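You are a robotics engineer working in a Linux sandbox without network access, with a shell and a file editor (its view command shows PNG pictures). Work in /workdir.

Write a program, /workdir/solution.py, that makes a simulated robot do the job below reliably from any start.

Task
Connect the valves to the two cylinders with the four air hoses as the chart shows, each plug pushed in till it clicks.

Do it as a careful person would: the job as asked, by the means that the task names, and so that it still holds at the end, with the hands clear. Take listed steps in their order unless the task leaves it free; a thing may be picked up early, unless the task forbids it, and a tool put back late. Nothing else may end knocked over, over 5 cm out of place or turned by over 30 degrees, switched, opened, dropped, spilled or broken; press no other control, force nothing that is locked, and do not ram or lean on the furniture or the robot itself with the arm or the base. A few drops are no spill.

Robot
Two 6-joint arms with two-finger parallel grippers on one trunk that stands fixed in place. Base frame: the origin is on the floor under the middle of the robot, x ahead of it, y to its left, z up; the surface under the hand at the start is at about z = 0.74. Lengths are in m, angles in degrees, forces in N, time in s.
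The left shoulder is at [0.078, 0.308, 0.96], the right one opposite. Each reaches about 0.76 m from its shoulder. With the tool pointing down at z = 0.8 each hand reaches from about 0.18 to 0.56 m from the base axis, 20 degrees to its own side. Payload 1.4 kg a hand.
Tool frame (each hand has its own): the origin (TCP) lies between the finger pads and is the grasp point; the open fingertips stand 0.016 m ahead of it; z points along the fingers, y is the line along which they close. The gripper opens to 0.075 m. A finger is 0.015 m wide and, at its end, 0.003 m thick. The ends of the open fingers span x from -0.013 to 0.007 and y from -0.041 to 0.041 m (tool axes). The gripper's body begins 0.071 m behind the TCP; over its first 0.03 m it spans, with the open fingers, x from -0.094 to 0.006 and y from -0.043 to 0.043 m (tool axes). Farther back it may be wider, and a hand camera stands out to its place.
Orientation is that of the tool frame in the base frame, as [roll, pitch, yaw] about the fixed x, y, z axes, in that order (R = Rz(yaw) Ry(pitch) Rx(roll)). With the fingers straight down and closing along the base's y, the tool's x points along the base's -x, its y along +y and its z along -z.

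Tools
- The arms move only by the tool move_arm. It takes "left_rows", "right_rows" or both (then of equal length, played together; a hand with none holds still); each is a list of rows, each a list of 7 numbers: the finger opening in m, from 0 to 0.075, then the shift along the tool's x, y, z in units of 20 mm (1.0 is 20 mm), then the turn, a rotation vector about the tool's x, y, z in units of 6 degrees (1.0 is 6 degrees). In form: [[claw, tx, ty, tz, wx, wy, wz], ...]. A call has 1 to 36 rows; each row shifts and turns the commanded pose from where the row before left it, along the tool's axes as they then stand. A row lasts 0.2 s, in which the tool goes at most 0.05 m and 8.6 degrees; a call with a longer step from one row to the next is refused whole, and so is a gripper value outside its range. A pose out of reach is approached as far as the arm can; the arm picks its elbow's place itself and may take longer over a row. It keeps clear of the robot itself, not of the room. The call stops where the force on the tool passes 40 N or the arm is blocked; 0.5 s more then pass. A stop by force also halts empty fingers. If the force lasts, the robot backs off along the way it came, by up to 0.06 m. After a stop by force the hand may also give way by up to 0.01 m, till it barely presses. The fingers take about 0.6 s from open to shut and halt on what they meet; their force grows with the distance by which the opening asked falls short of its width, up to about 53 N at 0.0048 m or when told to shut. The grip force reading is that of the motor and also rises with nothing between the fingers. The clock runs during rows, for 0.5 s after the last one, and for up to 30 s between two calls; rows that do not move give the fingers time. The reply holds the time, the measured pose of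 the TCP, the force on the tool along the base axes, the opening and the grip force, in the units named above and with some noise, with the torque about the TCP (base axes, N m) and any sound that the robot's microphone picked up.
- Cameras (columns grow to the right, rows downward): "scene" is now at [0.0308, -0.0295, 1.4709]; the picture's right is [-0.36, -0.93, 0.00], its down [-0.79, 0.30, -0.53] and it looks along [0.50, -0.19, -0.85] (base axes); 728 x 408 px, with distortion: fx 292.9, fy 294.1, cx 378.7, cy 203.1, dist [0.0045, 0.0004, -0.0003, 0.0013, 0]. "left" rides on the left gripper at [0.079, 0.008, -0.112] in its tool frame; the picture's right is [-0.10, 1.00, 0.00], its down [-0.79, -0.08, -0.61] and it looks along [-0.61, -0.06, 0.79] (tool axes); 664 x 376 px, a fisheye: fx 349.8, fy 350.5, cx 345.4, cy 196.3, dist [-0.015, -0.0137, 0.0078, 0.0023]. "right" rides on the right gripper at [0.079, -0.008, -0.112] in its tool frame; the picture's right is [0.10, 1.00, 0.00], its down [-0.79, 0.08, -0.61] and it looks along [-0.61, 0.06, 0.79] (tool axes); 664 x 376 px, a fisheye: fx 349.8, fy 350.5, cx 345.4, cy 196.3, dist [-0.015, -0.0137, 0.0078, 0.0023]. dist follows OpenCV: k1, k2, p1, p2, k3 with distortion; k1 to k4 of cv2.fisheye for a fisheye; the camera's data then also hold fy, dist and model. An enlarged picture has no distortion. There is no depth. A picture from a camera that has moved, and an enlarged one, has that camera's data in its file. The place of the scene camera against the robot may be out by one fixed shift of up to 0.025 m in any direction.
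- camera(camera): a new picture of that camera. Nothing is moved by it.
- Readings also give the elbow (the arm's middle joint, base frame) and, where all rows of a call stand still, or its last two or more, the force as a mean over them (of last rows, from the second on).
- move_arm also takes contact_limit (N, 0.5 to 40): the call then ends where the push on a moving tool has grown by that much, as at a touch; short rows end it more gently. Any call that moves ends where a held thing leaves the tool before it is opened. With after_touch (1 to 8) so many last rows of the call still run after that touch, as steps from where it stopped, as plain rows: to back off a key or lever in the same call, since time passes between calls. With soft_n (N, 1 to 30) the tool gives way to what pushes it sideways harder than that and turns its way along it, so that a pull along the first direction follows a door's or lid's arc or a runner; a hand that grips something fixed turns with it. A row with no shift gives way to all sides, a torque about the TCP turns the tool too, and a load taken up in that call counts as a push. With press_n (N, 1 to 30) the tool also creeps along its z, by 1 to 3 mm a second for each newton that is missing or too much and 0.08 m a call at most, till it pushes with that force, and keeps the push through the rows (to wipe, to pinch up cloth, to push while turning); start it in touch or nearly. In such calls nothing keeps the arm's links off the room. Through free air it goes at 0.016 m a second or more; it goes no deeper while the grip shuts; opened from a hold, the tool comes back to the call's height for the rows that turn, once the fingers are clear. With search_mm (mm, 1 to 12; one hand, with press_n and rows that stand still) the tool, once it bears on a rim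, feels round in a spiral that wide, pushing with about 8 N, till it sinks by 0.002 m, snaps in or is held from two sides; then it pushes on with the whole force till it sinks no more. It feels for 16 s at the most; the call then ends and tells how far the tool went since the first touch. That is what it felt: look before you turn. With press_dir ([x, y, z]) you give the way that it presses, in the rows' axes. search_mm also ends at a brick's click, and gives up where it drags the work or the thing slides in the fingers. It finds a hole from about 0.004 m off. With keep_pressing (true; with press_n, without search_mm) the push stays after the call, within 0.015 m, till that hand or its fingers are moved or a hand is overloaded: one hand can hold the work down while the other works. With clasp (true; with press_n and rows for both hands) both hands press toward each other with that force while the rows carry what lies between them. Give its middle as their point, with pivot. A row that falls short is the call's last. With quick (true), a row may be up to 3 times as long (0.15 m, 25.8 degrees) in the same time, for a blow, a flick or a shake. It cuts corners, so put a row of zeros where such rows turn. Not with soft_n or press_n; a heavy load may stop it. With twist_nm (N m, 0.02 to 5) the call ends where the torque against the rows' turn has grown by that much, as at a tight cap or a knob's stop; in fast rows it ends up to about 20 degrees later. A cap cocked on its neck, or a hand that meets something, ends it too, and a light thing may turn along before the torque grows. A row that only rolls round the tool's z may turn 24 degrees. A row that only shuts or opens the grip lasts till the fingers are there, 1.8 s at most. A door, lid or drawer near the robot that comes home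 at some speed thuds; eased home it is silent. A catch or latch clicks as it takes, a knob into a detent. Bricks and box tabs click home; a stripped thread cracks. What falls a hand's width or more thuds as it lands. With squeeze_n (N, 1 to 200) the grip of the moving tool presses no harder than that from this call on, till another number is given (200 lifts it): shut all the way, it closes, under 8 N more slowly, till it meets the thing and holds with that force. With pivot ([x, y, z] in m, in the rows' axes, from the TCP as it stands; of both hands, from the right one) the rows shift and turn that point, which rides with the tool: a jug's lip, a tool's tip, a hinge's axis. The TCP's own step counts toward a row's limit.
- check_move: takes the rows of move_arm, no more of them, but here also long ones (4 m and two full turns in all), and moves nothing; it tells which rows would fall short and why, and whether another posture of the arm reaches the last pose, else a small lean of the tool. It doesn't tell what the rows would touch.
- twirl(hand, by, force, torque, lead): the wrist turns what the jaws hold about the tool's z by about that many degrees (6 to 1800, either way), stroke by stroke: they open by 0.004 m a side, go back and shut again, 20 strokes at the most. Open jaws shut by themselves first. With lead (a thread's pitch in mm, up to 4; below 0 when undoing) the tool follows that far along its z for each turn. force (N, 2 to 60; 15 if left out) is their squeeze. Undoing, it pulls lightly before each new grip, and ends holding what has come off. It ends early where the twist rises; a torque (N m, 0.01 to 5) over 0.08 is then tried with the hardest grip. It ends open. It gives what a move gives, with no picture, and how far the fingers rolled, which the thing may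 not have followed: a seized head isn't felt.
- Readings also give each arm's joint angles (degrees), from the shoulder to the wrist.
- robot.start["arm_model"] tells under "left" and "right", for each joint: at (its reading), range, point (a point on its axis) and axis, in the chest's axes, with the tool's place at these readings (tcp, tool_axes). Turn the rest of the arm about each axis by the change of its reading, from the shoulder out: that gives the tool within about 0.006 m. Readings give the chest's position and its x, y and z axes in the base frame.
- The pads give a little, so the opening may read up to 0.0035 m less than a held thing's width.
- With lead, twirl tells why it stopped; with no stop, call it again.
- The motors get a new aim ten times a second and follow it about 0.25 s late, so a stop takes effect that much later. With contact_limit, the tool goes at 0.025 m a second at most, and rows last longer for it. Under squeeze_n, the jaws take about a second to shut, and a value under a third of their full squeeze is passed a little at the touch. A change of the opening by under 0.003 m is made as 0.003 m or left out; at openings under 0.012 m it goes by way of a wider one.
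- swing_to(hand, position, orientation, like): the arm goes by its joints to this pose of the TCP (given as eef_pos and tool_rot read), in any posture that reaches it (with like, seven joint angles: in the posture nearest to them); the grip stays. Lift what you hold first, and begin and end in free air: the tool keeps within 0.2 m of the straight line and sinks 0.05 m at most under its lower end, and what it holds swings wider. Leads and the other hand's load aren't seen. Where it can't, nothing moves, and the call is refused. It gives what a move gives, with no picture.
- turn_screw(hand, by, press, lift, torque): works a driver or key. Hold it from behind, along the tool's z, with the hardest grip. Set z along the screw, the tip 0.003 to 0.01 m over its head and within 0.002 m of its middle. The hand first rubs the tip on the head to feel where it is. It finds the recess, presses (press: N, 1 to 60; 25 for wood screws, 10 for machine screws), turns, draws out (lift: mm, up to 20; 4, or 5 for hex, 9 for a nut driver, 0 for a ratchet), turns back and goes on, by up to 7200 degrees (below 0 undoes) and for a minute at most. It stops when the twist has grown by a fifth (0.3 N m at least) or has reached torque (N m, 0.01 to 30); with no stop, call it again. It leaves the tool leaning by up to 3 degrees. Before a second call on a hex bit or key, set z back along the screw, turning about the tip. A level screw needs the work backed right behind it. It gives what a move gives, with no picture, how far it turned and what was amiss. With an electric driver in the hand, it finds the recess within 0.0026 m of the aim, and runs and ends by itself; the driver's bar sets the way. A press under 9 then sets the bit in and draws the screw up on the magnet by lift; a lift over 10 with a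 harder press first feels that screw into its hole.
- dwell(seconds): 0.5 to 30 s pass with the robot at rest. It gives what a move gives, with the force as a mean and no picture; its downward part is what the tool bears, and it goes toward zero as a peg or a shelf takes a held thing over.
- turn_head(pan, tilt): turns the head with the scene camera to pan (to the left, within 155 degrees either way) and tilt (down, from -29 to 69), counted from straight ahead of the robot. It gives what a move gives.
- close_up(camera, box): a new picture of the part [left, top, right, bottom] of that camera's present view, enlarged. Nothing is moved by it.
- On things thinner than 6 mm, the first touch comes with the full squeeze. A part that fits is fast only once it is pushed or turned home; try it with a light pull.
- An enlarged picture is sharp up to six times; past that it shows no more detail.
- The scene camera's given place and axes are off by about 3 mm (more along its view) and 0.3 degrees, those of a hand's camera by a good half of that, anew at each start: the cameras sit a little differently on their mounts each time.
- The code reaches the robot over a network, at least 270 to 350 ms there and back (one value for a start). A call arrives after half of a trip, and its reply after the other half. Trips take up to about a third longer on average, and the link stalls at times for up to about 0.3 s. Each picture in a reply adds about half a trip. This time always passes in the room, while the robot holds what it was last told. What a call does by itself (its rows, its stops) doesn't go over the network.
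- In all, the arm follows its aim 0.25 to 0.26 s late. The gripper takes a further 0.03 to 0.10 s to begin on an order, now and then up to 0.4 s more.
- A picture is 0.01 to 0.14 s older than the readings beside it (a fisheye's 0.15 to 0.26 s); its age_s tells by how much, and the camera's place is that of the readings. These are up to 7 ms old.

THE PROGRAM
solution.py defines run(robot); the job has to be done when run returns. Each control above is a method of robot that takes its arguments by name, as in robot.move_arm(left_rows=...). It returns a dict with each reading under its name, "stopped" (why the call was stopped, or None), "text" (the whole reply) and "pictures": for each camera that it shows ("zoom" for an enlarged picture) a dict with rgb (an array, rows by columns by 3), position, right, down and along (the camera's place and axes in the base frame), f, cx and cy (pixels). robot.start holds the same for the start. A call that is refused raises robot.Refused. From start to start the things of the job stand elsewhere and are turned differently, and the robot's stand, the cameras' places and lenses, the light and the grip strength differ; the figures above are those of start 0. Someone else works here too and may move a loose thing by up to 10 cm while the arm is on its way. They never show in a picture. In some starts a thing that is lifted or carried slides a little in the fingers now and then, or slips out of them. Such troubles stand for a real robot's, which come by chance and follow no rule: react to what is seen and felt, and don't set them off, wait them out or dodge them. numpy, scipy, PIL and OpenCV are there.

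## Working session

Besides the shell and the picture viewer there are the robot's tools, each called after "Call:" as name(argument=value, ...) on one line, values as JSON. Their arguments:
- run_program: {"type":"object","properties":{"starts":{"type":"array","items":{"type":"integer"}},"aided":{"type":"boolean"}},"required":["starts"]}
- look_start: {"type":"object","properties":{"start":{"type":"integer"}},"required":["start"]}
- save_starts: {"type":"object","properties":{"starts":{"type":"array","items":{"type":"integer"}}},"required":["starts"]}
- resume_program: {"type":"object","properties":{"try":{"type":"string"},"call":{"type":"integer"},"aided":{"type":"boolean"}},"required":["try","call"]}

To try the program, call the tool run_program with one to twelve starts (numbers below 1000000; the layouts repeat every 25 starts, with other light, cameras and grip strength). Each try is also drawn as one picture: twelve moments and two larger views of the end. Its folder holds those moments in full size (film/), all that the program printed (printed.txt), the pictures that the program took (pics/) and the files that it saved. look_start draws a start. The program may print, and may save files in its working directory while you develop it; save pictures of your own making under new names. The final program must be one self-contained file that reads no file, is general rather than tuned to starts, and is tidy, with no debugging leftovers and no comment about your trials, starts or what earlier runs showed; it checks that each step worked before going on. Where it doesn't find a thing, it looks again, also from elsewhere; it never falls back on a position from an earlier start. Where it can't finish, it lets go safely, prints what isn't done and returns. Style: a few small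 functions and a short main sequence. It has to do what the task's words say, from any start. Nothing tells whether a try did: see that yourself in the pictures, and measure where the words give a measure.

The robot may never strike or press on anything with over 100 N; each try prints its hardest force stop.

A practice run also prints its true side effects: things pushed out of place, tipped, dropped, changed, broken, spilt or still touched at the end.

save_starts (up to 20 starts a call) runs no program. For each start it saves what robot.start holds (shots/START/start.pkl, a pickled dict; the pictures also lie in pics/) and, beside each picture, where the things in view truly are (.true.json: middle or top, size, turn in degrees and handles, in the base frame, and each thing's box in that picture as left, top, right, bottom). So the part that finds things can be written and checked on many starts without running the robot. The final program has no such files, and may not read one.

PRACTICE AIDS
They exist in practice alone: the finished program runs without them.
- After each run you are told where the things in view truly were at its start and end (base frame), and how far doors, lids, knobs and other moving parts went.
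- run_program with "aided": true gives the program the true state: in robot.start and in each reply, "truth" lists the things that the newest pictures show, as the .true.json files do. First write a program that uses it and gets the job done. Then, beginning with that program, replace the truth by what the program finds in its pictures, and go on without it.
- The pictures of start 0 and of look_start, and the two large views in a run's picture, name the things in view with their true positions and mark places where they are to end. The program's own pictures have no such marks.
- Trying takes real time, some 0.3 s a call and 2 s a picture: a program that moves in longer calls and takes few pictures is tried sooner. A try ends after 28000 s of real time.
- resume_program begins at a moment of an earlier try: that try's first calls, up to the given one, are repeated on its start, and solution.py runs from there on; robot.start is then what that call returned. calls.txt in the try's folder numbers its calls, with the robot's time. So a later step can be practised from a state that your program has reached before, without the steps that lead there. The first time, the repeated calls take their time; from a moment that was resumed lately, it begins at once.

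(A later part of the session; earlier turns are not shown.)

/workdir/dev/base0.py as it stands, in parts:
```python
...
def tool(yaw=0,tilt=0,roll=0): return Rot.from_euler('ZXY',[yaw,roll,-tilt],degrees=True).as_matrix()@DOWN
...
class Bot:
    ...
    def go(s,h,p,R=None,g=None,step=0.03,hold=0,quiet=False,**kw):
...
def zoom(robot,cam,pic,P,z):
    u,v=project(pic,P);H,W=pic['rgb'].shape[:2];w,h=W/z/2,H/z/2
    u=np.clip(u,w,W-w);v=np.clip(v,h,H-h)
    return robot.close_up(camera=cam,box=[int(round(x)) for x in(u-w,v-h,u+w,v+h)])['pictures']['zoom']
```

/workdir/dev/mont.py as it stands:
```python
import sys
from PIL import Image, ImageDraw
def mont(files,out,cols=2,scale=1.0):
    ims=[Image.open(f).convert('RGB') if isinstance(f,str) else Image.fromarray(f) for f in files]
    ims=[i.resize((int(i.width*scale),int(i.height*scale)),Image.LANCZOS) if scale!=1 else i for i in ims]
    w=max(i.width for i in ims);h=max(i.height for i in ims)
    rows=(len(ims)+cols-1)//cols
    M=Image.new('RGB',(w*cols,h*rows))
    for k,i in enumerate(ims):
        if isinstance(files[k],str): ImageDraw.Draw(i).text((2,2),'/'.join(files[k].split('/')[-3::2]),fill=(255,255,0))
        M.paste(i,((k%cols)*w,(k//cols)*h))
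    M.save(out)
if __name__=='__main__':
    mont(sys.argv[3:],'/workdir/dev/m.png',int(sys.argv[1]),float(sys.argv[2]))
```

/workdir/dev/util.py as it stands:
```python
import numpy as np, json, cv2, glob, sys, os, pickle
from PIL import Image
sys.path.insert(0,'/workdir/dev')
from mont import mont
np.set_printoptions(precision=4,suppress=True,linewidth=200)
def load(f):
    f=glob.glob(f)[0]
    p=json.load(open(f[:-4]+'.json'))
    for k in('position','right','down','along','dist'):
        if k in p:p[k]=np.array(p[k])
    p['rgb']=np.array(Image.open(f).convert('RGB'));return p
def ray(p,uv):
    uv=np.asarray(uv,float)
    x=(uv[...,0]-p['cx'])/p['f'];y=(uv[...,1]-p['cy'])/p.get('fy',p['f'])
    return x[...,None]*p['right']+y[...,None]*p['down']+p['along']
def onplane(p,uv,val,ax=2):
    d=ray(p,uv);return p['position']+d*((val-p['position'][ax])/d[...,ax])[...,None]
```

Call:
run_program(starts=[0,1,2,3,4,5,6,7,8,9,10,11], aided=true)

```text
start 0: the program ran to its end; ended at 11 s after 10 calls; force stops 0; side effects: none; picture: runs/008_start0/film.png
truly, at the start (base frame, m): blue air hose middle [0.582, 0.168, 0.747]; blue hose plug middle [0.408, 0.113, 0.749], turned 134.0 degrees; blue hose plug middle [0.756, 0.138, 0.749], turned -126.0 degrees; black air hose middle [0.569, -0.488, 0.744]; black hose plug middle [0.387, -0.47, 0.749], turned 61.0 degrees; yellow air hose middle [0.53, 0.297, 0.744]; yellow hose plug middle [0.379, 0.195, 0.749], turned 147.0 degrees; yellow hose plug middle [0.713, 0.298, 0.749], turned -113.0 degrees; red air hose middle [0.481, -0.556, 0.744]; red hose plug middle [0.319, -0.473, 0.749], turned 39.0 degrees; red hose plug middle [0.662, -0.537, 0.749], turned -60.0 degrees; hose chart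 middle [0.7, -0.125, 0.873], turned -96.0 degrees
truly, at the end (base frame, m): blue air hose middle [0.582, 0.168, 0.747]; blue hose plug middle [0.408, 0.113, 0.749], turned 134.0 degrees; blue hose plug middle [0.756, 0.138, 0.749], turned -126.0 degrees; black air hose middle [0.569, -0.488, 0.744]; black hose plug middle [0.387, -0.47, 0.749], turned 61.0 degrees; black hose plug middle [0.73, -0.402, 0.749], turned -39.0 degrees; yellow air hose middle [0.53, 0.297, 0.744]; yellow hose plug middle [0.379, 0.195, 0.749], turned 147.0 degrees; yellow hose plug middle [0.713, 0.298, 0.749], turned -113.0 degrees; red air hose middle [0.481, -0.556, 0.744]; red hose plug middle [0.319, -0.473, 0.749], turned 39.0 degrees; red hose plug middle [0.662, -0.537, 0.749], turned -60.0 degrees

start 1: the program ran to its end; ended at 13 s after 10 calls; force stops 0; side effects: none; picture: runs/008_start1/film.png
truly, at the start (base frame, m): blue air hose middle [0.584, 0.285, 0.744]; blue hose plug middle [0.412, 0.223, 0.749], turned 133.0 degrees; black air hose middle [0.594, -0.435, 0.744]; black hose plug middle [0.413, -0.417, 0.749], turned 61.0 degrees; yellow air hose middle [0.541, 0.397, 0.744]; yellow hose plug middle [0.36, 0.374, 0.749], turned 120.0 degrees; yellow hose plug middle [0.704, 0.315, 0.749], turned -140.0 degrees; red air hose middle [0.457, -0.494, 0.744]; red hose plug middle [0.309, -0.388, 0.749], turned 31.0 degrees; red hose plug middle [0.639, -0.501, 0.749], turned -69.0 degrees
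truly, at the end (base frame, m): blue air hose middle [0.584, 0.285, 0.744]; blue hose plug middle [0.412, 0.223, 0.749], turned 133.0 degrees; blue hose plug middle [0.761, 0.242, 0.749], turned -127.0 degrees; black air hose middle [0.594, -0.435, 0.744]; black hose plug middle [0.413, -0.417, 0.749], turned 61.0 degrees; black hose plug middle [0.755, -0.349, 0.749], turned -39.0 degrees; yellow air hose middle [0.541, 0.397, 0.744]; yellow hose plug middle [0.36, 0.374, 0.749], turned 120.0 degrees; yellow hose plug middle [0.704, 0.315, 0.749], turned -140.0 degrees; red air hose middle [0.457, -0.494, 0.744]; red hose plug middle [0.309, -0.388, 0.749], turned 31.0 degrees; red hose plug middle [0.639, -0.501, 0.749], turned -69.0 degrees

start 2: the program ran to its end; ended at 9 s after 10 calls; force stops 0; side effects: none; picture: runs/008_start2/film.png
truly, at the start (base frame, m): blue air hose middle [0.592, 0.273, 0.746]; blue hose plug middle [0.441, 0.177, 0.749], turned 148.0 degrees; blue hose plug middle [0.772, 0.258, 0.749], turned -120.0 degrees; black air hose middle [0.47, -0.384, 0.75]; black hose plug middle [0.319, -0.284, 0.749], turned 33.0 degrees; black hose plug middle [0.653, -0.385, 0.749], turned -67.0 degrees; yellow air hose middle [0.519, 0.256, 0.744]; yellow hose plug middle [0.352, 0.192, 0.749], turned 137.0 degrees; yellow hose plug middle [0.695, 0.209, 0.749], turned -128.0 degrees; red air hose middle [0.597, -0.464, 0.744]; red hose plug middle [0.431, -0.389, 0.749], turned 42.0 degrees; red hose plug middle [0.777, -0.436, 0.749], turned -58.0 degrees
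truly, at the end (base frame, m): blue air hose middle [0.592, 0.273, 0.746]; blue hose plug middle [0.441, 0.177, 0.749], turned 148.0 degrees; blue hose plug middle [0.772, 0.258, 0.749], turned -120.0 degrees; black air hose middle [0.47, -0.384, 0.75]; black hose plug middle [0.319, -0.284, 0.749], turned 33.0 degrees; black hose plug middle [0.653, -0.385, 0.749], turned -67.0 degrees; yellow air hose middle [0.519, 0.256, 0.744]; yellow hose plug middle [0.352, 0.192, 0.749], turned 137.0 degrees; yellow hose plug middle [0.695, 0.209, 0.749], turned -128.0 degrees; red air hose middle [0.597, -0.464, 0.744]; red hose plug middle [0.431, -0.389, 0.749], turned 42.0 degrees; red hose plug middle [0.777, -0.436, 0.749], turned -58.0 degrees

start 3: the program ran to its end; ended at 9 s after 10 calls; force stops 0; side effects: none; picture: runs/008_start3/film.png
truly, at the start (base frame, m): blue air hose middle [0.489, 0.307, 0.744]; blue hose plug middle [0.319, 0.241, 0.749], turned 135.0 degrees; blue hose plug middle [0.667, 0.269, 0.749], turned -126.0 degrees; black air hose middle [0.574, -0.382, 0.744]; black hose plug middle [0.396, -0.342, 0.749], turned 54.0 degrees; black hose plug middle [0.745, -0.318, 0.749], turned -46.0 degrees; yellow air hose middle [0.594, 0.431, 0.744]; yellow hose plug middle [0.411, 0.428, 0.749], turned 114.0 degrees; yellow hose plug middle [0.747, 0.332, 0.749], turned -146.0 degrees; red air hose middle [0.491, -0.484, 0.744]; red hose plug middle [0.322, -0.415, 0.749], turned 45.0 degrees; red hose plug middle [0.67, -0.448, 0.749], turned -55.0 degrees
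truly, at the end (base frame, m): blue air hose middle [0.489, 0.307, 0.744]; blue hose plug middle [0.319, 0.241, 0.749], turned 135.0 degrees; blue hose plug middle [0.667, 0.269, 0.749], turned -126.0 degrees; black air hose middle [0.574, -0.382, 0.744]; black hose plug middle [0.396, -0.342, 0.749], turned 54.0 degrees; black hose plug middle [0.745, -0.318, 0.749], turned -46.0 degrees; yellow air hose middle [0.594, 0.431, 0.744]; yellow hose plug middle [0.411, 0.428, 0.749], turned 114.0 degrees; yellow hose plug middle [0.747, 0.332, 0.749], turned -146.0 degrees; red air hose middle [0.491, -0.484, 0.744]; red hose plug middle [0.322, -0.415, 0.749], turned 45.0 degrees; red hose plug middle [0.67, -0.448, 0.749], turned -55.0 degrees

start 4: the program ran to its end; ended at 11 s after 10 calls; force stops 0; side effects: none; picture: runs/008_start4/film.png
truly, at the start (base frame, m): blue air hose middle [0.469, 0.237, 0.744]; blue hose plug middle [0.326, 0.124, 0.749], turned 152.0 degrees; blue hose plug middle [0.651, 0.252, 0.749], turned -109.0 degrees; black air hose middle [0.512, -0.328, 0.744]; black hose plug middle [0.352, -0.24, 0.749], turned 38.0 degrees; black hose plug middle [0.694, -0.312, 0.749], turned -62.0 degrees; yellow air hose middle [0.556, 0.386, 0.744]; yellow hose plug middle [0.375, 0.364, 0.749], turned 120.0 degrees; yellow hose plug middle [0.719, 0.303, 0.749], turned -140.0 degrees; red air hose middle [0.515, -0.494, 0.744]; red hose plug middle [0.335, -0.466, 0.749], turned 58.0 degrees; red hose plug middle [0.681, -0.417, 0.749], turned -42.0 degrees
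truly, at the end (base frame, m): blue air hose middle [0.469, 0.237, 0.744]; blue hose plug middle [0.326, 0.124, 0.749], turned 152.0 degrees; blue hose plug middle [0.651, 0.252, 0.749], turned -109.0 degrees; black air hose middle [0.512, -0.328, 0.744]; black hose plug middle [0.352, -0.24, 0.749], turned 38.0 degrees; black hose plug middle [0.694, -0.312, 0.749], turned -62.0 degrees; yellow air hose middle [0.556, 0.386, 0.744]; yellow hose plug middle [0.375, 0.364, 0.749], turned 120.0 degrees; yellow hose plug middle [0.719, 0.303, 0.749], turned -140.0 degrees; red air hose middle [0.515, -0.494, 0.744]; red hose plug middle [0.335, -0.466, 0.749], turned 58.0 degrees; red hose plug middle [0.681, -0.417, 0.749], turned -42.0 degrees

start 5: the program ran to its end; ended at 11 s after 10 calls; force stops 0; side effects: none; picture: runs/008_start5/film.png
truly, at the start (base frame, m): blue air hose middle [0.583, 0.408, 0.749]; blue hose plug middle [0.43, 0.313, 0.749], turned 146.0 degrees; blue hose plug middle [0.767, 0.406, 0.749], turned -115.0 degrees; black air hose middle [0.566, -0.324, 0.744]; black hose plug middle [0.397, -0.254, 0.749], turned 44.0 degrees; black hose plug middle [0.745, -0.29, 0.749], turned -56.0 degrees; yellow air hose middle [0.491, 0.507, 0.744]; yellow hose plug middle [0.314, 0.459, 0.749], turned 128.0 degrees; yellow hose plug middle [0.663, 0.449, 0.749], turned -132.0 degrees; red air hose middle [0.513, -0.421, 0.744]; red hose plug middle [0.336, -0.376, 0.749], turned 52.0 degrees; red hose plug middle [0.685, -0.361, 0.749], turned -48.0 degrees
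truly, at the end (base frame, m): blue air hose middle [0.583, 0.408, 0.749]; blue hose plug middle [0.43, 0.313, 0.749], turned 146.0 degrees; blue hose plug middle [0.767, 0.406, 0.749], turned -115.0 degrees; black air hose middle [0.566, -0.324, 0.744]; black hose plug middle [0.397, -0.254, 0.749], turned 44.0 degrees; black hose plug middle [0.745, -0.29, 0.749], turned -56.0 degrees; yellow air hose middle [0.491, 0.507, 0.744]; yellow hose plug middle [0.314, 0.459, 0.749], turned 128.0 degrees; yellow hose plug middle [0.663, 0.449, 0.749], turned -132.0 degrees; red air hose middle [0.513, -0.421, 0.744]; red hose plug middle [0.336, -0.376, 0.749], turned 52.0 degrees; red hose plug middle [0.685, -0.361, 0.749], turned -48.0 degrees; gauge beam middle [0.498, -0.728, 0.748], turned 0.0 degrees

start 6: the program ran to its end; ended at 8 s after 10 calls; force stops 0; side effects: none; picture: runs/008_start6/film.png
truly, at the start (base frame, m): blue air hose middle [0.55, 0.253, 0.744]; blue hose plug middle [0.373, 0.206, 0.749], turned 128.0 degrees; blue hose plug middle [0.722, 0.194, 0.749], turned -132.0 degrees; black air hose middle [0.592, -0.394, 0.744]; black hose plug middle [0.426, -0.318, 0.749], turned 42.0 degrees; black hose plug middle [0.772, -0.364, 0.749], turned -58.0 degrees; yellow air hose middle [0.557, 0.426, 0.744]; yellow hose plug middle [0.374, 0.419, 0.749], turned 115.0 degrees; yellow hose plug middle [0.711, 0.329, 0.749], turned -145.0 degrees; red air hose middle [0.466, -0.513, 0.744]; red hose plug middle [0.309, -0.421, 0.749], turned 36.0 degrees; red hose plug middle [0.648, -0.503, 0.749], turned -64.0 degrees
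truly, at the end (base frame, m): blue air hose middle [0.55, 0.253, 0.744]; blue hose plug middle [0.373, 0.206, 0.749], turned 128.0 degrees; blue hose plug middle [0.722, 0.194, 0.749], turned -132.0 degrees; black air hose middle [0.592, -0.394, 0.744]; black hose plug middle [0.426, -0.318, 0.749], turned 42.0 degrees; black hose plug middle [0.772, -0.364, 0.749], turned -58.0 degrees; yellow air hose middle [0.557, 0.426, 0.744]; yellow hose plug middle [0.374, 0.419, 0.749], turned 115.0 degrees; yellow hose plug middle [0.711, 0.329, 0.749], turned -145.0 degrees; red air hose middle [0.466, -0.513, 0.744]; red hose plug middle [0.309, -0.421, 0.749], turned 36.0 degrees; red hose plug middle [0.648, -0.503, 0.749], turned -64.0 degrees

start 7: the program ran to its end; ended at 12 s after 10 calls; force stops 0; side effects: none; picture: runs/008_start7/film.png
truly, at the start (base frame, m): blue air hose middle [0.491, 0.178, 0.744]; blue hose plug middle [0.34, 0.075, 0.749], turned 147.0 degrees; blue hose plug middle [0.672, 0.181, 0.749], turned -112.0 degrees; black air hose middle [0.608, -0.484, 0.744]; black hose plug middle [0.436, -0.423, 0.749], turned 47.0 degrees; black hose plug middle [0.785, -0.439, 0.749], turned -53.0 degrees; yellow air hose middle [0.461, 0.295, 0.744]; yellow hose plug middle [0.311, 0.191, 0.749], turned 148.0 degrees; yellow hose plug middle [0.643, 0.298, 0.749], turned -112.0 degrees; red air hose middle [0.497, -0.559, 0.744]; red hose plug middle [0.324, -0.499, 0.749], turned 48.0 degrees; red hose plug middle [0.678, -0.521, 0.749], turned -58.0 degrees
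truly, at the end (base frame, m): blue air hose middle [0.491, 0.178, 0.744]; blue hose plug middle [0.34, 0.075, 0.749], turned 147.0 degrees; blue hose plug middle [0.672, 0.181, 0.749], turned -112.0 degrees; black air hose middle [0.608, -0.484, 0.744]; black hose plug middle [0.436, -0.423, 0.749], turned 47.0 degrees; black hose plug middle [0.785, -0.439, 0.749], turned -53.0 degrees; yellow air hose middle [0.461, 0.295, 0.744]; yellow hose plug middle [0.311, 0.191, 0.749], turned 148.0 degrees; yellow hose plug middle [0.643, 0.298, 0.749], turned -112.0 degrees; red air hose middle [0.497, -0.559, 0.744]; red hose plug middle [0.324, -0.499, 0.749], turned 48.0 degrees; red hose plug middle [0.678, -0.521, 0.749], turned -58.0 degrees

start 8: the program ran to its end; ended at 9 s after 10 calls; force stops 0; side effects: none; picture: runs/008_start8/film.png
truly, at the start (base frame, m): blue air hose middle [0.572, 0.334, 0.744]; blue hose plug middle [0.41, 0.249, 0.749], turned 141.0 degrees; blue hose plug middle [0.753, 0.315, 0.749], turned -119.0 degrees; black air hose middle [0.531, -0.223, 0.747]; black hose plug middle [0.376, -0.138, 0.749], turned 34.0 degrees; black hose plug middle [0.713, -0.229, 0.749], turned -65.0 degrees; yellow air hose middle [0.471, 0.459, 0.744]; yellow hose plug middle [0.308, 0.376, 0.749], turned 140.0 degrees; yellow hose plug middle [0.652, 0.438, 0.749], turned -120.0 degrees; red air hose middle [0.58, -0.431, 0.744]; red hose plug middle [0.399, -0.412, 0.749], turned 61.0 degrees; red hose plug middle [0.742, -0.347, 0.749], turned -39.0 degrees
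truly, at the end (base frame, m): blue air hose middle [0.572, 0.334, 0.744]; blue hose plug middle [0.41, 0.249, 0.749], turned 141.0 degrees; blue hose plug middle [0.753, 0.315, 0.749], turned -119.0 degrees; black air hose middle [0.531, -0.223, 0.747]; black hose plug middle [0.376, -0.138, 0.749], turned 34.0 degrees; black hose plug middle [0.713, -0.229, 0.749], turned -65.0 degrees; yellow air hose middle [0.471, 0.459, 0.744]; yellow hose plug middle [0.308, 0.376, 0.749], turned 140.0 degrees; yellow hose plug middle [0.652, 0.438, 0.749], turned -120.0 degrees; red air hose middle [0.58, -0.431, 0.744]; red hose plug middle [0.399, -0.412, 0.749], turned 61.0 degrees; red hose plug middle [0.742, -0.347, 0.749], turned -39.0 degrees; gauge beam middle [0.498, -0.778, 0.748], turned 0.0 degrees

start 9: the program ran to its end; ended at 12 s after 10 calls; force stops 0; side effects: none; picture: runs/008_start9/film.png
truly, at the start (base frame, m): blue air hose middle [0.52, 0.41, 0.744]; blue hose plug middle [0.35, 0.345, 0.749], turned 134.0 degrees; blue hose plug middle [0.698, 0.371, 0.749], turned -126.0 degrees; black air hose middle [0.595, -0.294, 0.744]; black hose plug middle [0.413, -0.274, 0.749], turned 61.0 degrees; black hose plug middle [0.756, -0.21, 0.749], turned -39.0 degrees; yellow air hose middle [0.497, 0.534, 0.744]; yellow hose plug middle [0.316, 0.506, 0.749], turned 122.0 degrees; yellow hose plug middle [0.662, 0.457, 0.749], turned -138.0 degrees; red air hose middle [0.587, -0.396, 0.744]; red hose plug middle [0.405, -0.397, 0.749], turned 67.0 degrees; red hose plug middle [0.739, -0.295, 0.749], turned -33.0 degrees; hose chart middle [0.735, 0.088, 0.873], turned -84.0 degrees
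truly, at the end (base frame, m): blue air hose middle [0.52, 0.41, 0.744]; blue hose plug middle [0.35, 0.345, 0.749], turned 134.0 degrees; blue hose plug middle [0.698, 0.371, 0.749], turned -126.0 degrees; black air hose middle [0.595, -0.294, 0.744]; black hose plug middle [0.413, -0.274, 0.749], turned 61.0 degrees; black hose plug middle [0.756, -0.21, 0.749], turned -39.0 degrees; yellow air hose middle [0.497, 0.534, 0.744]; yellow hose plug middle [0.316, 0.506, 0.749], turned 122.0 degrees; yellow hose plug middle [0.662, 0.457, 0.749], turned -138.0 degrees; red air hose middle [0.587, -0.396, 0.744]; red hose plug middle [0.405, -0.397, 0.749], turned 67.0 degrees; red hose plug middle [0.739, -0.295, 0.749], turned -33.0 degrees; gauge beam middle [0.498, -0.728, 0.748], turned 0.0 degrees

start 10: the program ran to its end; ended at 10 s after 10 calls; force stops 0; side effects: none; picture: runs/008_start10/film.png
truly, at the start (base frame, m): blue air hose middle [0.585, 0.421, 0.755]; blue hose plug middle [0.408, 0.392, 0.749], turned 124.0 degrees; black air hose middle [0.59, -0.347, 0.746]; black hose plug middle [0.422, -0.283, 0.749], turned 43.0 degrees; black hose plug middle [0.761, -0.294, 0.749], turned -47.0 degrees; yellow air hose middle [0.522, 0.492, 0.744]; yellow hose plug middle [0.341, 0.473, 0.749], turned 119.0 degrees; yellow hose plug middle [0.684, 0.407, 0.749], turned -141.0 degrees; red air hose middle [0.561, -0.37, 0.744]; red hose plug middle [0.382, -0.369, 0.749], turned 66.0 degrees; red hose plug middle [0.701, -0.26, 0.749], turned -25.0 degrees; gauge beam middle [0.498, -0.728, 0.748], turned 0.0 degrees
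truly, at the end (base frame, m): blue air hose middle [0.585, 0.421, 0.755]; blue hose plug middle [0.408, 0.392, 0.749], turned 124.0 degrees; blue hose plug middle [0.755, 0.358, 0.749], turned -136.0 degrees; black air hose middle [0.59, -0.347, 0.746]; black hose plug middle [0.422, -0.283, 0.749], turned 43.0 degrees; black hose plug middle [0.761, -0.294, 0.749], turned -47.0 degrees; yellow air hose middle [0.522, 0.492, 0.744]; yellow hose plug middle [0.341, 0.473, 0.749], turned 119.0 degrees; yellow hose plug middle [0.684, 0.407, 0.749], turned -141.0 degrees; red air hose middle [0.561, -0.37, 0.744]; red hose plug middle [0.382, -0.369, 0.749], turned 66.0 degrees; red hose plug middle [0.701, -0.26, 0.749], turned -25.0 degrees; gauge beam middle [0.498, -0.728, 0.748], turned 0.0 degrees

start 11: the program ran to its end; ended at 9 s after 10 calls; force stops 0; side effects: none; picture: runs/008_start11/film.png
truly, at the start (base frame, m): blue air hose middle [0.63, 0.304, 0.746]; blue hose plug middle [0.45, 0.279, 0.749], turned 122.0 degrees; blue hose plug middle [0.792, 0.223, 0.749], turned -141.0 degrees; black air hose middle [0.53, -0.423, 0.747]; black hose plug middle [0.385, -0.321, 0.749], turned 29.0 degrees; black hose plug middle [0.705, -0.404, 0.749], turned -55.0 degrees; yellow air hose middle [0.573, 0.279, 0.744]; yellow hose plug middle [0.427, 0.166, 0.749], turned 151.0 degrees; yellow hose plug middle [0.759, 0.319, 0.749], turned -91.0 degrees; red air hose middle [0.486, -0.398, 0.744]; red hose plug middle [0.322, -0.318, 0.749], turned 38.0 degrees; red hose plug middle [0.671, -0.382, 0.749], turned -66.0 degrees
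truly, at the end (base frame, m): blue air hose middle [0.63, 0.304, 0.746]; blue hose plug middle [0.45, 0.279, 0.749], turned 122.0 degrees; blue hose plug middle [0.792, 0.223, 0.749], turned -141.0 degrees; black air hose middle [0.53, -0.423, 0.747]; black hose plug middle [0.385, -0.321, 0.749], turned 29.0 degrees; black hose plug middle [0.705, -0.404, 0.749], turned -55.0 degrees; yellow air hose middle [0.573, 0.279, 0.744]; yellow hose plug middle [0.427, 0.166, 0.749], turned 151.0 degrees; yellow hose plug middle [0.759, 0.319, 0.749], turned -91.0 degrees; red air hose middle [0.486, -0.398, 0.744]; red hose plug middle [0.322, -0.318, 0.749], turned 38.0 degrees; red hose plug middle [0.671, -0.382, 0.749], turned -66.0 degrees
```

Call:
run_program(starts=[12,13,14,15,16,17,18,19,20,22,23,24], aided=true)

```text
start 12: the program ran to its end; ended at 10 s after 10 calls; force stops 0; side effects: none; picture: runs/009_start12/film.png
truly, at the start (base frame, m): blue air hose middle [0.561, 0.281, 0.746]; blue hose plug middle [0.392, 0.222, 0.749], turned 135.0 degrees; blue hose plug middle [0.735, 0.228, 0.749], turned -130.0 degrees; black air hose middle [0.546, -0.344, 0.744]; black hose plug middle [0.368, -0.306, 0.749], turned 55.0 degrees; black hose plug middle [0.716, -0.277, 0.749], turned -45.0 degrees; yellow air hose middle [0.602, 0.278, 0.744]; yellow hose plug middle [0.428, 0.22, 0.749], turned 130.0 degrees; yellow hose plug middle [0.778, 0.232, 0.749], turned -130.0 degrees; red air hose middle [0.544, -0.46, 0.744]; red hose plug middle [0.362, -0.447, 0.749], turned 62.0 degrees; red hose plug middle [0.703, -0.371, 0.749], turned -37.0 degrees
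truly, at the end (base frame, m): blue air hose middle [0.561, 0.281, 0.746]; blue hose plug middle [0.392, 0.222, 0.749], turned 135.0 degrees; blue hose plug middle [0.735, 0.228, 0.749], turned -130.0 degrees; black air hose middle [0.546, -0.344, 0.744]; black hose plug middle [0.368, -0.306, 0.749], turned 55.0 degrees; black hose plug middle [0.716, -0.277, 0.749], turned -45.0 degrees; yellow air hose middle [0.602, 0.278, 0.744]; yellow hose plug middle [0.428, 0.22, 0.749], turned 130.0 degrees; yellow hose plug middle [0.778, 0.232, 0.749], turned -130.0 degrees; red air hose middle [0.544, -0.46, 0.744]; red hose plug middle [0.362, -0.447, 0.749], turned 62.0 degrees; red hose plug middle [0.703, -0.371, 0.749], turned -37.0 degrees

start 13: the program ran to its end; ended at 11 s after 10 calls; force stops 0; side effects: none; picture: runs/009_start13/film.png
truly, at the start (base frame, m): blue air hose middle [0.562, 0.292, 0.744]; blue hose plug middle [0.39, 0.231, 0.749], turned 133.0 degrees; blue hose plug middle [0.739, 0.247, 0.749], turned -127.0 degrees; black air hose middle [0.595, -0.371, 0.744]; black hose plug middle [0.435, -0.283, 0.749], turned 38.0 degrees; black hose plug middle [0.777, -0.355, 0.749], turned -62.0 degrees; yellow air hose middle [0.493, 0.385, 0.744]; yellow hose plug middle [0.319, 0.33, 0.749], turned 131.0 degrees; yellow hose plug middle [0.669, 0.335, 0.749], turned -129.0 degrees; red air hose middle [0.508, -0.507, 0.744]; red hose plug middle [0.337, -0.442, 0.749], turned 46.0 degrees; red hose plug middle [0.686, -0.467, 0.749], turned -54.0 degrees
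truly, at the end (base frame, m): blue air hose middle [0.562, 0.292, 0.744]; blue hose plug middle [0.39, 0.231, 0.749], turned 133.0 degrees; blue hose plug middle [0.739, 0.247, 0.749], turned -127.0 degrees; black air hose middle [0.595, -0.371, 0.744]; black hose plug middle [0.435, -0.283, 0.749], turned 38.0 degrees; black hose plug middle [0.777, -0.355, 0.749], turned -62.0 degrees; yellow air hose middle [0.493, 0.385, 0.744]; yellow hose plug middle [0.319, 0.33, 0.749], turned 131.0 degrees; yellow hose plug middle [0.669, 0.335, 0.749], turned -129.0 degrees; red air hose middle [0.508, -0.507, 0.744]; red hose plug middle [0.337, -0.442, 0.749], turned 46.0 degrees; red hose plug middle [0.686, -0.467, 0.749], turned -54.0 degrees

start 14: the program ran to its end; ended at 11 s after 10 calls; force stops 0; side effects: none; picture: runs/009_start14/film.png
truly, at the start (base frame, m): blue air hose middle [0.581, 0.284, 0.744]; blue hose plug middle [0.418, 0.203, 0.749], turned 140.0 degrees; blue hose plug middle [0.762, 0.262, 0.749], turned -120.0 degrees; black air hose middle [0.587, -0.268, 0.747]; black hose plug middle [0.419, -0.22, 0.749], turned 39.0 degrees; yellow air hose middle [0.547, 0.397, 0.744]; yellow hose plug middle [0.369, 0.357, 0.749], turned 126.0 degrees; yellow hose plug middle [0.717, 0.331, 0.749], turned -134.0 degrees; red air hose middle [0.515, -0.46, 0.744]; red hose plug middle [0.335, -0.432, 0.749], turned 58.0 degrees; red hose plug middle [0.681, -0.385, 0.749], turned -42.0 degrees; hose chart middle [0.705, 0.001, 0.873], turned -83.0 degrees
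truly, at the end (base frame, m): blue air hose middle [0.581, 0.284, 0.744]; blue hose plug middle [0.418, 0.203, 0.749], turned 140.0 degrees; blue hose plug middle [0.762, 0.262, 0.749], turned -120.0 degrees; black air hose middle [0.587, -0.268, 0.747]; black hose plug middle [0.419, -0.22, 0.749], turned 39.0 degrees; black hose plug middle [0.762, -0.287, 0.749], turned -61.0 degrees; yellow air hose middle [0.547, 0.397, 0.744]; yellow hose plug middle [0.369, 0.357, 0.749], turned 126.0 degrees; yellow hose plug middle [0.717, 0.331, 0.749], turned -134.0 degrees; red air hose middle [0.515, -0.46, 0.744]; red hose plug middle [0.335, -0.432, 0.749], turned 58.0 degrees; red hose plug middle [0.681, -0.385, 0.749], turned -42.0 degrees

start 15: the program ran to its end; ended at 11 s after 10 calls; force stops 0; side effects: none; picture: runs/009_start15/film.png
truly, at the start (base frame, m): blue air hose middle [0.527, 0.309, 0.744]; blue hose plug middle [0.357, 0.242, 0.749], turned 135.0 degrees; blue hose plug middle [0.705, 0.271, 0.749], turned -125.0 degrees; black air hose middle [0.602, -0.448, 0.744]; black hose plug middle [0.421, -0.429, 0.749], turned 61.0 degrees; black hose plug middle [0.763, -0.362, 0.749], turned -39.0 degrees; yellow air hose middle [0.519, 0.433, 0.744]; yellow hose plug middle [0.339, 0.407, 0.749], turned 122.0 degrees; yellow hose plug middle [0.684, 0.355, 0.749], turned -139.0 degrees; red air hose middle [0.467, -0.514, 0.744]; red hose plug middle [0.307, -0.426, 0.749], turned 38.0 degrees; red hose plug middle [0.648, -0.499, 0.749], turned -62.0 degrees
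truly, at the end (base frame, m): blue air hose middle [0.527, 0.309, 0.744]; blue hose plug middle [0.357, 0.242, 0.749], turned 135.0 degrees; blue hose plug middle [0.705, 0.271, 0.749], turned -125.0 degrees; black air hose middle [0.602, -0.448, 0.744]; black hose plug middle [0.421, -0.429, 0.749], turned 61.0 degrees; black hose plug middle [0.763, -0.362, 0.749], turned -39.0 degrees; yellow air hose middle [0.519, 0.433, 0.744]; yellow hose plug middle [0.339, 0.407, 0.749], turned 122.0 degrees; yellow hose plug middle [0.684, 0.355, 0.749], turned -139.0 degrees; red air hose middle [0.467, -0.514, 0.744]; red hose plug middle [0.307, -0.426, 0.749], turned 38.0 degrees; red hose plug middle [0.648, -0.499, 0.749], turned -62.0 degrees

start 16: the program ran to its end; ended at 13 s after 10 calls; force stops 0; side effects: none; picture: runs/009_start16/film.png
truly, at the start (base frame, m): blue air hose middle [0.583, 0.417, 0.744]; blue hose plug middle [0.41, 0.358, 0.749], turned 132.0 degrees; blue hose plug middle [0.759, 0.371, 0.749], turned -128.0 degrees; black air hose middle [0.61, -0.358, 0.744]; black hose plug middle [0.432, -0.317, 0.749], turned 54.0 degrees; black hose plug middle [0.78, -0.295, 0.749], turned -46.0 degrees; yellow air hose middle [0.488, 0.471, 0.744]; yellow hose plug middle [0.326, 0.386, 0.749], turned 141.0 degrees; yellow hose plug middle [0.669, 0.452, 0.749], turned -119.0 degrees; red air hose middle [0.569, -0.468, 0.744]; red hose plug middle [0.39, -0.432, 0.749], turned 55.0 degrees; red hose plug middle [0.738, -0.4, 0.749], turned -45.0 degrees
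truly, at the end (base frame, m): blue air hose middle [0.583, 0.417, 0.744]; blue hose plug middle [0.41, 0.358, 0.749], turned 132.0 degrees; blue hose plug middle [0.759, 0.371, 0.749], turned -128.0 degrees; black air hose middle [0.61, -0.358, 0.744]; black hose plug middle [0.432, -0.317, 0.749], turned 54.0 degrees; black hose plug middle [0.78, -0.295, 0.749], turned -46.0 degrees; yellow air hose middle [0.488, 0.471, 0.744]; yellow hose plug middle [0.326, 0.386, 0.749], turned 141.0 degrees; yellow hose plug middle [0.669, 0.452, 0.749], turned -119.0 degrees; red air hose middle [0.569, -0.468, 0.744]; red hose plug middle [0.39, -0.432, 0.749], turned 55.0 degrees; red hose plug middle [0.738, -0.4, 0.749], turned -45.0 degrees

start 17: the program ran to its end; ended at 13 s after 10 calls; force stops 0; side effects: none; picture: runs/009_start17/film.png
truly, at the start (base frame, m): blue air hose middle [0.587, 0.346, 0.744]; blue hose plug middle [0.419, 0.277, 0.749], turned 136.0 degrees; blue hose plug middle [0.766, 0.311, 0.749], turned -125.0 degrees; black air hose middle [0.609, -0.37, 0.744]; black hose plug middle [0.435, -0.314, 0.749], turned 49.0 degrees; black hose plug middle [0.784, -0.321, 0.749], turned -51.0 degrees; yellow air hose middle [0.548, 0.436, 0.744]; yellow hose plug middle [0.372, 0.387, 0.749], turned 129.0 degrees; yellow hose plug middle [0.721, 0.379, 0.749], turned -131.0 degrees; red air hose middle [0.506, -0.397, 0.745]; red hose plug middle [0.339, -0.323, 0.749], turned 43.0 degrees; red hose plug middle [0.685, -0.367, 0.749], turned -58.0 degrees
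truly, at the end (base frame, m): blue air hose middle [0.587, 0.346, 0.744]; blue hose plug middle [0.419, 0.277, 0.749], turned 136.0 degrees; blue hose plug middle [0.766, 0.311, 0.749], turned -125.0 degrees; black air hose middle [0.609, -0.37, 0.744]; black hose plug middle [0.435, -0.314, 0.749], turned 49.0 degrees; black hose plug middle [0.784, -0.321, 0.749], turned -51.0 degrees; yellow air hose middle [0.548, 0.436, 0.744]; yellow hose plug middle [0.372, 0.387, 0.749], turned 129.0 degrees; yellow hose plug middle [0.721, 0.379, 0.749], turned -131.0 degrees; red air hose middle [0.506, -0.397, 0.745]; red hose plug middle [0.339, -0.323, 0.749], turned 43.0 degrees; red hose plug middle [0.685, -0.367, 0.749], turned -58.0 degrees

start 18: the program ran to its end; ended at 12 s after 10 calls; force stops 0; side effects: none; picture: runs/009_start18/film.png
truly, at the start (base frame, m): blue air hose middle [0.513, 0.284, 0.744]; blue hose plug middle [0.335, 0.24, 0.749], turned 128.0 degrees; blue hose plug middle [0.689, 0.229, 0.749], turned -129.0 degrees; black air hose middle [0.576, -0.372, 0.744]; black hose plug middle [0.421, -0.275, 0.749], turned 35.0 degrees; black hose plug middle [0.758, -0.367, 0.749], turned -65.0 degrees; yellow air hose middle [0.566, 0.32, 0.747]; yellow hose plug middle [0.443, 0.2, 0.749], turned 166.0 degrees; yellow hose plug middle [0.74, 0.312, 0.749], turned -120.0 degrees; red air hose middle [0.549, -0.52, 0.744]; red hose plug middle [0.369, -0.495, 0.749], turned 59.0 degrees; red hose plug middle [0.714, -0.442, 0.749], turned -41.0 degrees
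truly, at the end (base frame, m): blue air hose middle [0.513, 0.284, 0.744]; blue hose plug middle [0.335, 0.24, 0.749], turned 128.0 degrees; blue hose plug middle [0.689, 0.229, 0.749], turned -129.0 degrees; black air hose middle [0.576, -0.372, 0.744]; black hose plug middle [0.421, -0.275, 0.749], turned 35.0 degrees; black hose plug middle [0.758, -0.367, 0.749], turned -65.0 degrees; yellow air hose middle [0.566, 0.32, 0.747]; yellow hose plug middle [0.443, 0.2, 0.749], turned 166.0 degrees; yellow hose plug middle [0.74, 0.312, 0.749], turned -120.0 degrees; red air hose middle [0.549, -0.52, 0.744]; red hose plug middle [0.369, -0.495, 0.749], turned 59.0 degrees; red hose plug middle [0.714, -0.442, 0.749], turned -41.0 degrees

start 19: the program ran to its end; ended at 10 s after 10 calls; force stops 0; side effects: none; picture: runs/009_start19/film.png
truly, at the start (base frame, m): blue air hose middle [0.546, 0.212, 0.748]; blue hose plug middle [0.398, 0.111, 0.749], turned 152.0 degrees; blue hose plug middle [0.723, 0.238, 0.749], turned -109.0 degrees; black air hose middle [0.607, -0.404, 0.744]; black hose plug middle [0.435, -0.343, 0.749], turned 48.0 degrees; yellow air hose middle [0.522, 0.423, 0.744]; yellow hose plug middle [0.339, 0.414, 0.749], turned 116.0 degrees; yellow hose plug middle [0.678, 0.328, 0.749], turned -144.0 degrees; red air hose middle [0.552, -0.404, 0.746]; red hose plug middle [0.384, -0.351, 0.749], turned 45.0 degrees; red hose plug middle [0.712, -0.331, 0.749], turned -38.0 degrees
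truly, at the end (base frame, m): blue air hose middle [0.546, 0.212, 0.748]; blue hose plug middle [0.398, 0.111, 0.749], turned 152.0 degrees; blue hose plug middle [0.723, 0.238, 0.749], turned -109.0 degrees; black air hose middle [0.607, -0.404, 0.744]; black hose plug middle [0.435, -0.343, 0.749], turned 48.0 degrees; black hose plug middle [0.783, -0.358, 0.749], turned -51.0 degrees; yellow air hose middle [0.522, 0.423, 0.744]; yellow hose plug middle [0.339, 0.414, 0.749], turned 116.0 degrees; yellow hose plug middle [0.678, 0.328, 0.749], turned -144.0 degrees; red air hose middle [0.552, -0.404, 0.746]; red hose plug middle [0.384, -0.351, 0.749], turned 45.0 degrees; red hose plug middle [0.712, -0.331, 0.749], turned -38.0 degrees

start 20: the program ran to its end; ended at 13 s after 10 calls; force stops 0; side effects: none; picture: runs/009_start20/film.png
truly, at the start (base frame, m): blue air hose middle [0.57, 0.268, 0.744]; blue hose plug middle [0.396, 0.211, 0.749], turned 131.0 degrees; blue hose plug middle [0.745, 0.22, 0.749], turned -129.0 degrees; black air hose middle [0.575, -0.435, 0.746]; black hose plug middle [0.414, -0.359, 0.749], turned 40.0 degrees; black hose plug middle [0.759, -0.418, 0.749], turned -60.0 degrees; yellow air hose middle [0.47, 0.421, 0.744]; yellow hose plug middle [0.305, 0.344, 0.749], turned 138.0 degrees; yellow hose plug middle [0.651, 0.392, 0.749], turned -122.0 degrees; red air hose middle [0.489, -0.514, 0.744]; red hose plug middle [0.314, -0.466, 0.749], turned 51.0 degrees; red hose plug middle [0.663, -0.457, 0.749], turned -48.0 degrees
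truly, at the end (base frame, m): blue air hose middle [0.57, 0.268, 0.744]; blue hose plug middle [0.396, 0.211, 0.749], turned 131.0 degrees; blue hose plug middle [0.745, 0.22, 0.749], turned -129.0 degrees; black air hose middle [0.575, -0.435, 0.746]; black hose plug middle [0.414, -0.359, 0.749], turned 40.0 degrees; black hose plug middle [0.759, -0.418, 0.749], turned -60.0 degrees; yellow air hose middle [0.47, 0.421, 0.744]; yellow hose plug middle [0.305, 0.344, 0.749], turned 138.0 degrees; yellow hose plug middle [0.651, 0.392, 0.749], turned -122.0 degrees; red air hose middle [0.489, -0.514, 0.744]; red hose plug middle [0.314, -0.466, 0.749], turned 51.0 degrees; red hose plug middle [0.663, -0.457, 0.749], turned -48.0 degrees

start 22: the program ran to its end; ended at 9 s after 10 calls; force stops 0; side effects: none; picture: runs/009_start22/film.png
truly, at the start (base frame, m): blue air hose middle [0.546, 0.301, 0.744]; blue hose plug middle [0.377, 0.232, 0.749], turned 136.0 degrees; blue hose plug middle [0.725, 0.265, 0.749], turned -125.0 degrees; black air hose middle [0.526, -0.355, 0.746]; black hose plug middle [0.36, -0.283, 0.749], turned 41.0 degrees; black hose plug middle [0.707, -0.324, 0.749], turned -59.0 degrees; yellow air hose middle [0.616, 0.428, 0.744]; yellow hose plug middle [0.433, 0.424, 0.749], turned 114.0 degrees; yellow hose plug middle [0.769, 0.329, 0.749], turned -146.0 degrees; red air hose middle [0.576, -0.38, 0.744]; red hose plug middle [0.434, -0.276, 0.749], turned 26.0 degrees; red hose plug middle [0.754, -0.368, 0.749], turned -61.0 degrees
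truly, at the end (base frame, m): blue air hose middle [0.546, 0.301, 0.744]; blue hose plug middle [0.377, 0.232, 0.749], turned 136.0 degrees; blue hose plug middle [0.725, 0.265, 0.749], turned -125.0 degrees; black air hose middle [0.526, -0.355, 0.746]; black hose plug middle [0.36, -0.283, 0.749], turned 41.0 degrees; black hose plug middle [0.707, -0.324, 0.749], turned -59.0 degrees; yellow air hose middle [0.616, 0.428, 0.744]; yellow hose plug middle [0.433, 0.424, 0.749], turned 114.0 degrees; yellow hose plug middle [0.769, 0.329, 0.749], turned -146.0 degrees; red air hose middle [0.576, -0.38, 0.744]; red hose plug middle [0.434, -0.276, 0.749], turned 26.0 degrees; red hose plug middle [0.754, -0.368, 0.749], turned -61.0 degrees

start 23: the program ran to its end; ended at 13 s after 10 calls; force stops 0; side effects: none; picture: runs/009_start23/film.png
truly, at the start (base frame, m): blue air hose middle [0.534, 0.301, 0.747]; blue hose plug middle [0.382, 0.209, 0.749], turned 147.0 degrees; blue hose plug middle [0.717, 0.305, 0.749], turned -114.0 degrees; black air hose middle [0.5, -0.267, 0.744]; black hose plug middle [0.342, -0.175, 0.749], turned 36.0 degrees; black hose plug middle [0.682, -0.257, 0.749], turned -63.0 degrees; yellow air hose middle [0.588, 0.403, 0.744]; yellow hose plug middle [0.42, 0.332, 0.749], turned 136.0 degrees; yellow hose plug middle [0.767, 0.369, 0.749], turned -124.0 degrees; red air hose middle [0.55, -0.417, 0.744]; red hose plug middle [0.381, -0.348, 0.749], turned 45.0 degrees; red hose plug middle [0.728, -0.381, 0.749], turned -55.0 degrees
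truly, at the end (base frame, m): blue air hose middle [0.534, 0.301, 0.747]; blue hose plug middle [0.382, 0.209, 0.749], turned 147.0 degrees; blue hose plug middle [0.717, 0.305, 0.749], turned -114.0 degrees; black air hose middle [0.5, -0.267, 0.744]; black hose plug middle [0.342, -0.175, 0.749], turned 36.0 degrees; black hose plug middle [0.682, -0.257, 0.749], turned -63.0 degrees; yellow air hose middle [0.588, 0.403, 0.744]; yellow hose plug middle [0.42, 0.332, 0.749], turned 136.0 degrees; yellow hose plug middle [0.767, 0.369, 0.749], turned -124.0 degrees; red air hose middle [0.55, -0.417, 0.744]; red hose plug middle [0.381, -0.348, 0.749], turned 45.0 degrees; red hose plug middle [0.728, -0.381, 0.749], turned -55.0 degrees; gauge beam middle [0.498, -0.728, 0.748], turned 0.0 degrees

start 24: the program ran to its end; ended at 12 s after 10 calls; force stops 0; side effects: none; picture: runs/009_start24/film.png
truly, at the start (base frame, m): blue air hose middle [0.583, 0.325, 0.75]; blue hose plug middle [0.419, 0.257, 0.749], turned 137.0 degrees; black air hose middle [0.549, -0.347, 0.744]; black hose plug middle [0.389, -0.26, 0.749], turned 38.0 degrees; black hose plug middle [0.73, -0.332, 0.749], turned -62.0 degrees; yellow air hose middle [0.497, 0.416, 0.744]; yellow hose plug middle [0.317, 0.386, 0.749], turned 123.0 degrees; yellow hose plug middle [0.663, 0.341, 0.749], turned -137.0 degrees; red air hose middle [0.596, -0.511, 0.744]; red hose plug middle [0.414, -0.507, 0.749], turned 65.0 degrees; red hose plug middle [0.751, -0.415, 0.749], turned -35.0 degrees
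truly, at the end (base frame, m): blue air hose middle [0.583, 0.325, 0.75]; blue hose plug middle [0.419, 0.257, 0.749], turned 137.0 degrees; blue hose plug middle [0.765, 0.302, 0.749], turned -123.0 degrees; black air hose middle [0.549, -0.347, 0.744]; black hose plug middle [0.389, -0.26, 0.749], turned 38.0 degrees; black hose plug middle [0.73, -0.332, 0.749], turned -62.0 degrees; yellow air hose middle [0.497, 0.416, 0.744]; yellow hose plug middle [0.317, 0.386, 0.749], turned 123.0 degrees; yellow hose plug middle [0.663, 0.341, 0.749], turned -137.0 degrees; red air hose middle [0.596, -0.511, 0.744]; red hose plug middle [0.414, -0.507, 0.749], turned 65.0 degrees; red hose plug middle [0.751, -0.415, 0.749], turned -35.0 degrees
```

```bash
cd /workdir; ls runs/009_start12/pics/*.png; python3 -c "
import sys;sys.path.insert(0,'dev')
from util import *
ims=[]
for s in [1,2,4,7,10,11,12,14,17,18,19,20,22,23,24]:
  p=load(f'runs/00[89]_start{s}/pics/006_zoom.png');im=p['rgb'][110:320,80:650].copy()
  im=np.clip(im*(170/np.median(im)),0,255).astype(np.uint8)
  cv2.putText(im,str(s),(260,200),0,0.8,(255,0,0),2);ims.append(im)
mont(ims,'dev/m.png',3)
"
```

```text
runs/009_start12/pics/000_left.png
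runs/009_start12/pics/000_right.png
runs/009_start12/pics/000_scene.png
runs/009_start12/pics/005_scene.png
runs/009_start12/pics/006_zoom.png
runs/009_start12/pics/007_zoom.png
runs/009_start12/pics/008_zoom.png
runs/009_start12/pics/009_zoom.png
runs/009_start12/pics/010_zoom.png
runs/009_start12/pics/011_zoom.png
```

View /workdir/dev/m.png

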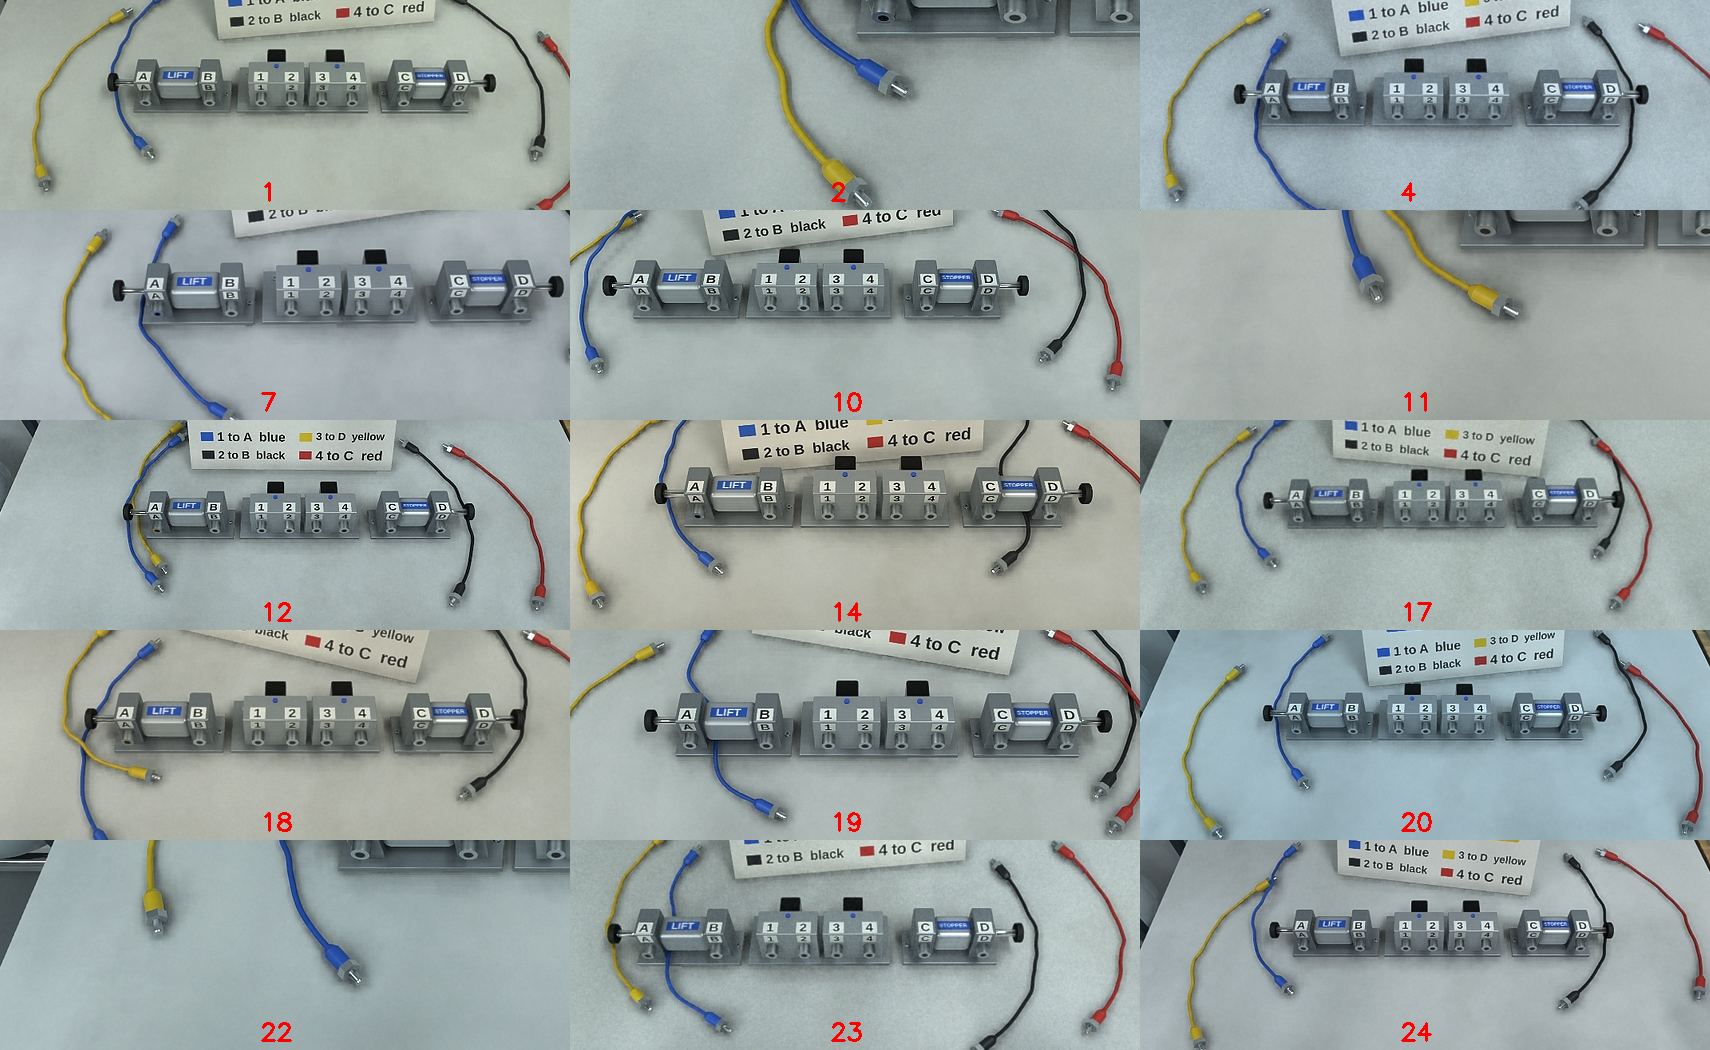

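```bash
cd /workdir; cat dev/base0.py > solution.py; cat >> solution.py <<'E'
def plugs(robot,col):
    r=robot.camera(camera='scene')
    L=[(np.array(t['centre']),t['yaw'],t['tilt'],t['foot_top_z']) for t in r['truth'] if t['name']==col+' hose plug'];print(L)
    return sorted(L,key=lambda a:a[0][0]),r['pictures']['scene']
def run(robot):
    b=Bot(robot);b.g['left']=0
    b.go('left',[0.25,0.25,0.77],tool(0,0),step=0.01,quiet=True)
    b.go('left',[0.28,0.28,0.762],tool(-30,0),step=0.01,quiet=True)
    b.go('left',[0.28,0.28,0.762],g=0.04,hold=2,quiet=True)
    b.go('left',[0.28,0.28,0.85],quiet=True)
    b.go('left',[0.43,0.16,0.85],tool(-30,10),g=0.06,quiet=True)
    b.go('left',[0.43,0.16,0.758],quiet=True)
    b.go('left',[0.43,0.16,0.758],g=0,hold=4)
    robot.camera(camera='left')
    b.go('left',[0.42,0.125,0.77],tool(0,10))
    for x in np.arange(0.41,0.28,-0.012):
        r=b.go('left',[x,0.125,0.77],tool(0,10-max(0,0.40-x)*200),step=0.01,quiet=True);print(r['left_eef_pos'],r['left_wrist_force'],r['left_finger_gap'],r['stopped'])
        if np.linalg.norm(r['left_wrist_force'])>30: break
    L,sp=plugs(robot,'blue')
    robot.camera(camera='left')
    zoom(robot,'scene',sp,[0.52,0.12,0.76],6)
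E
```

```text
(no output)
```

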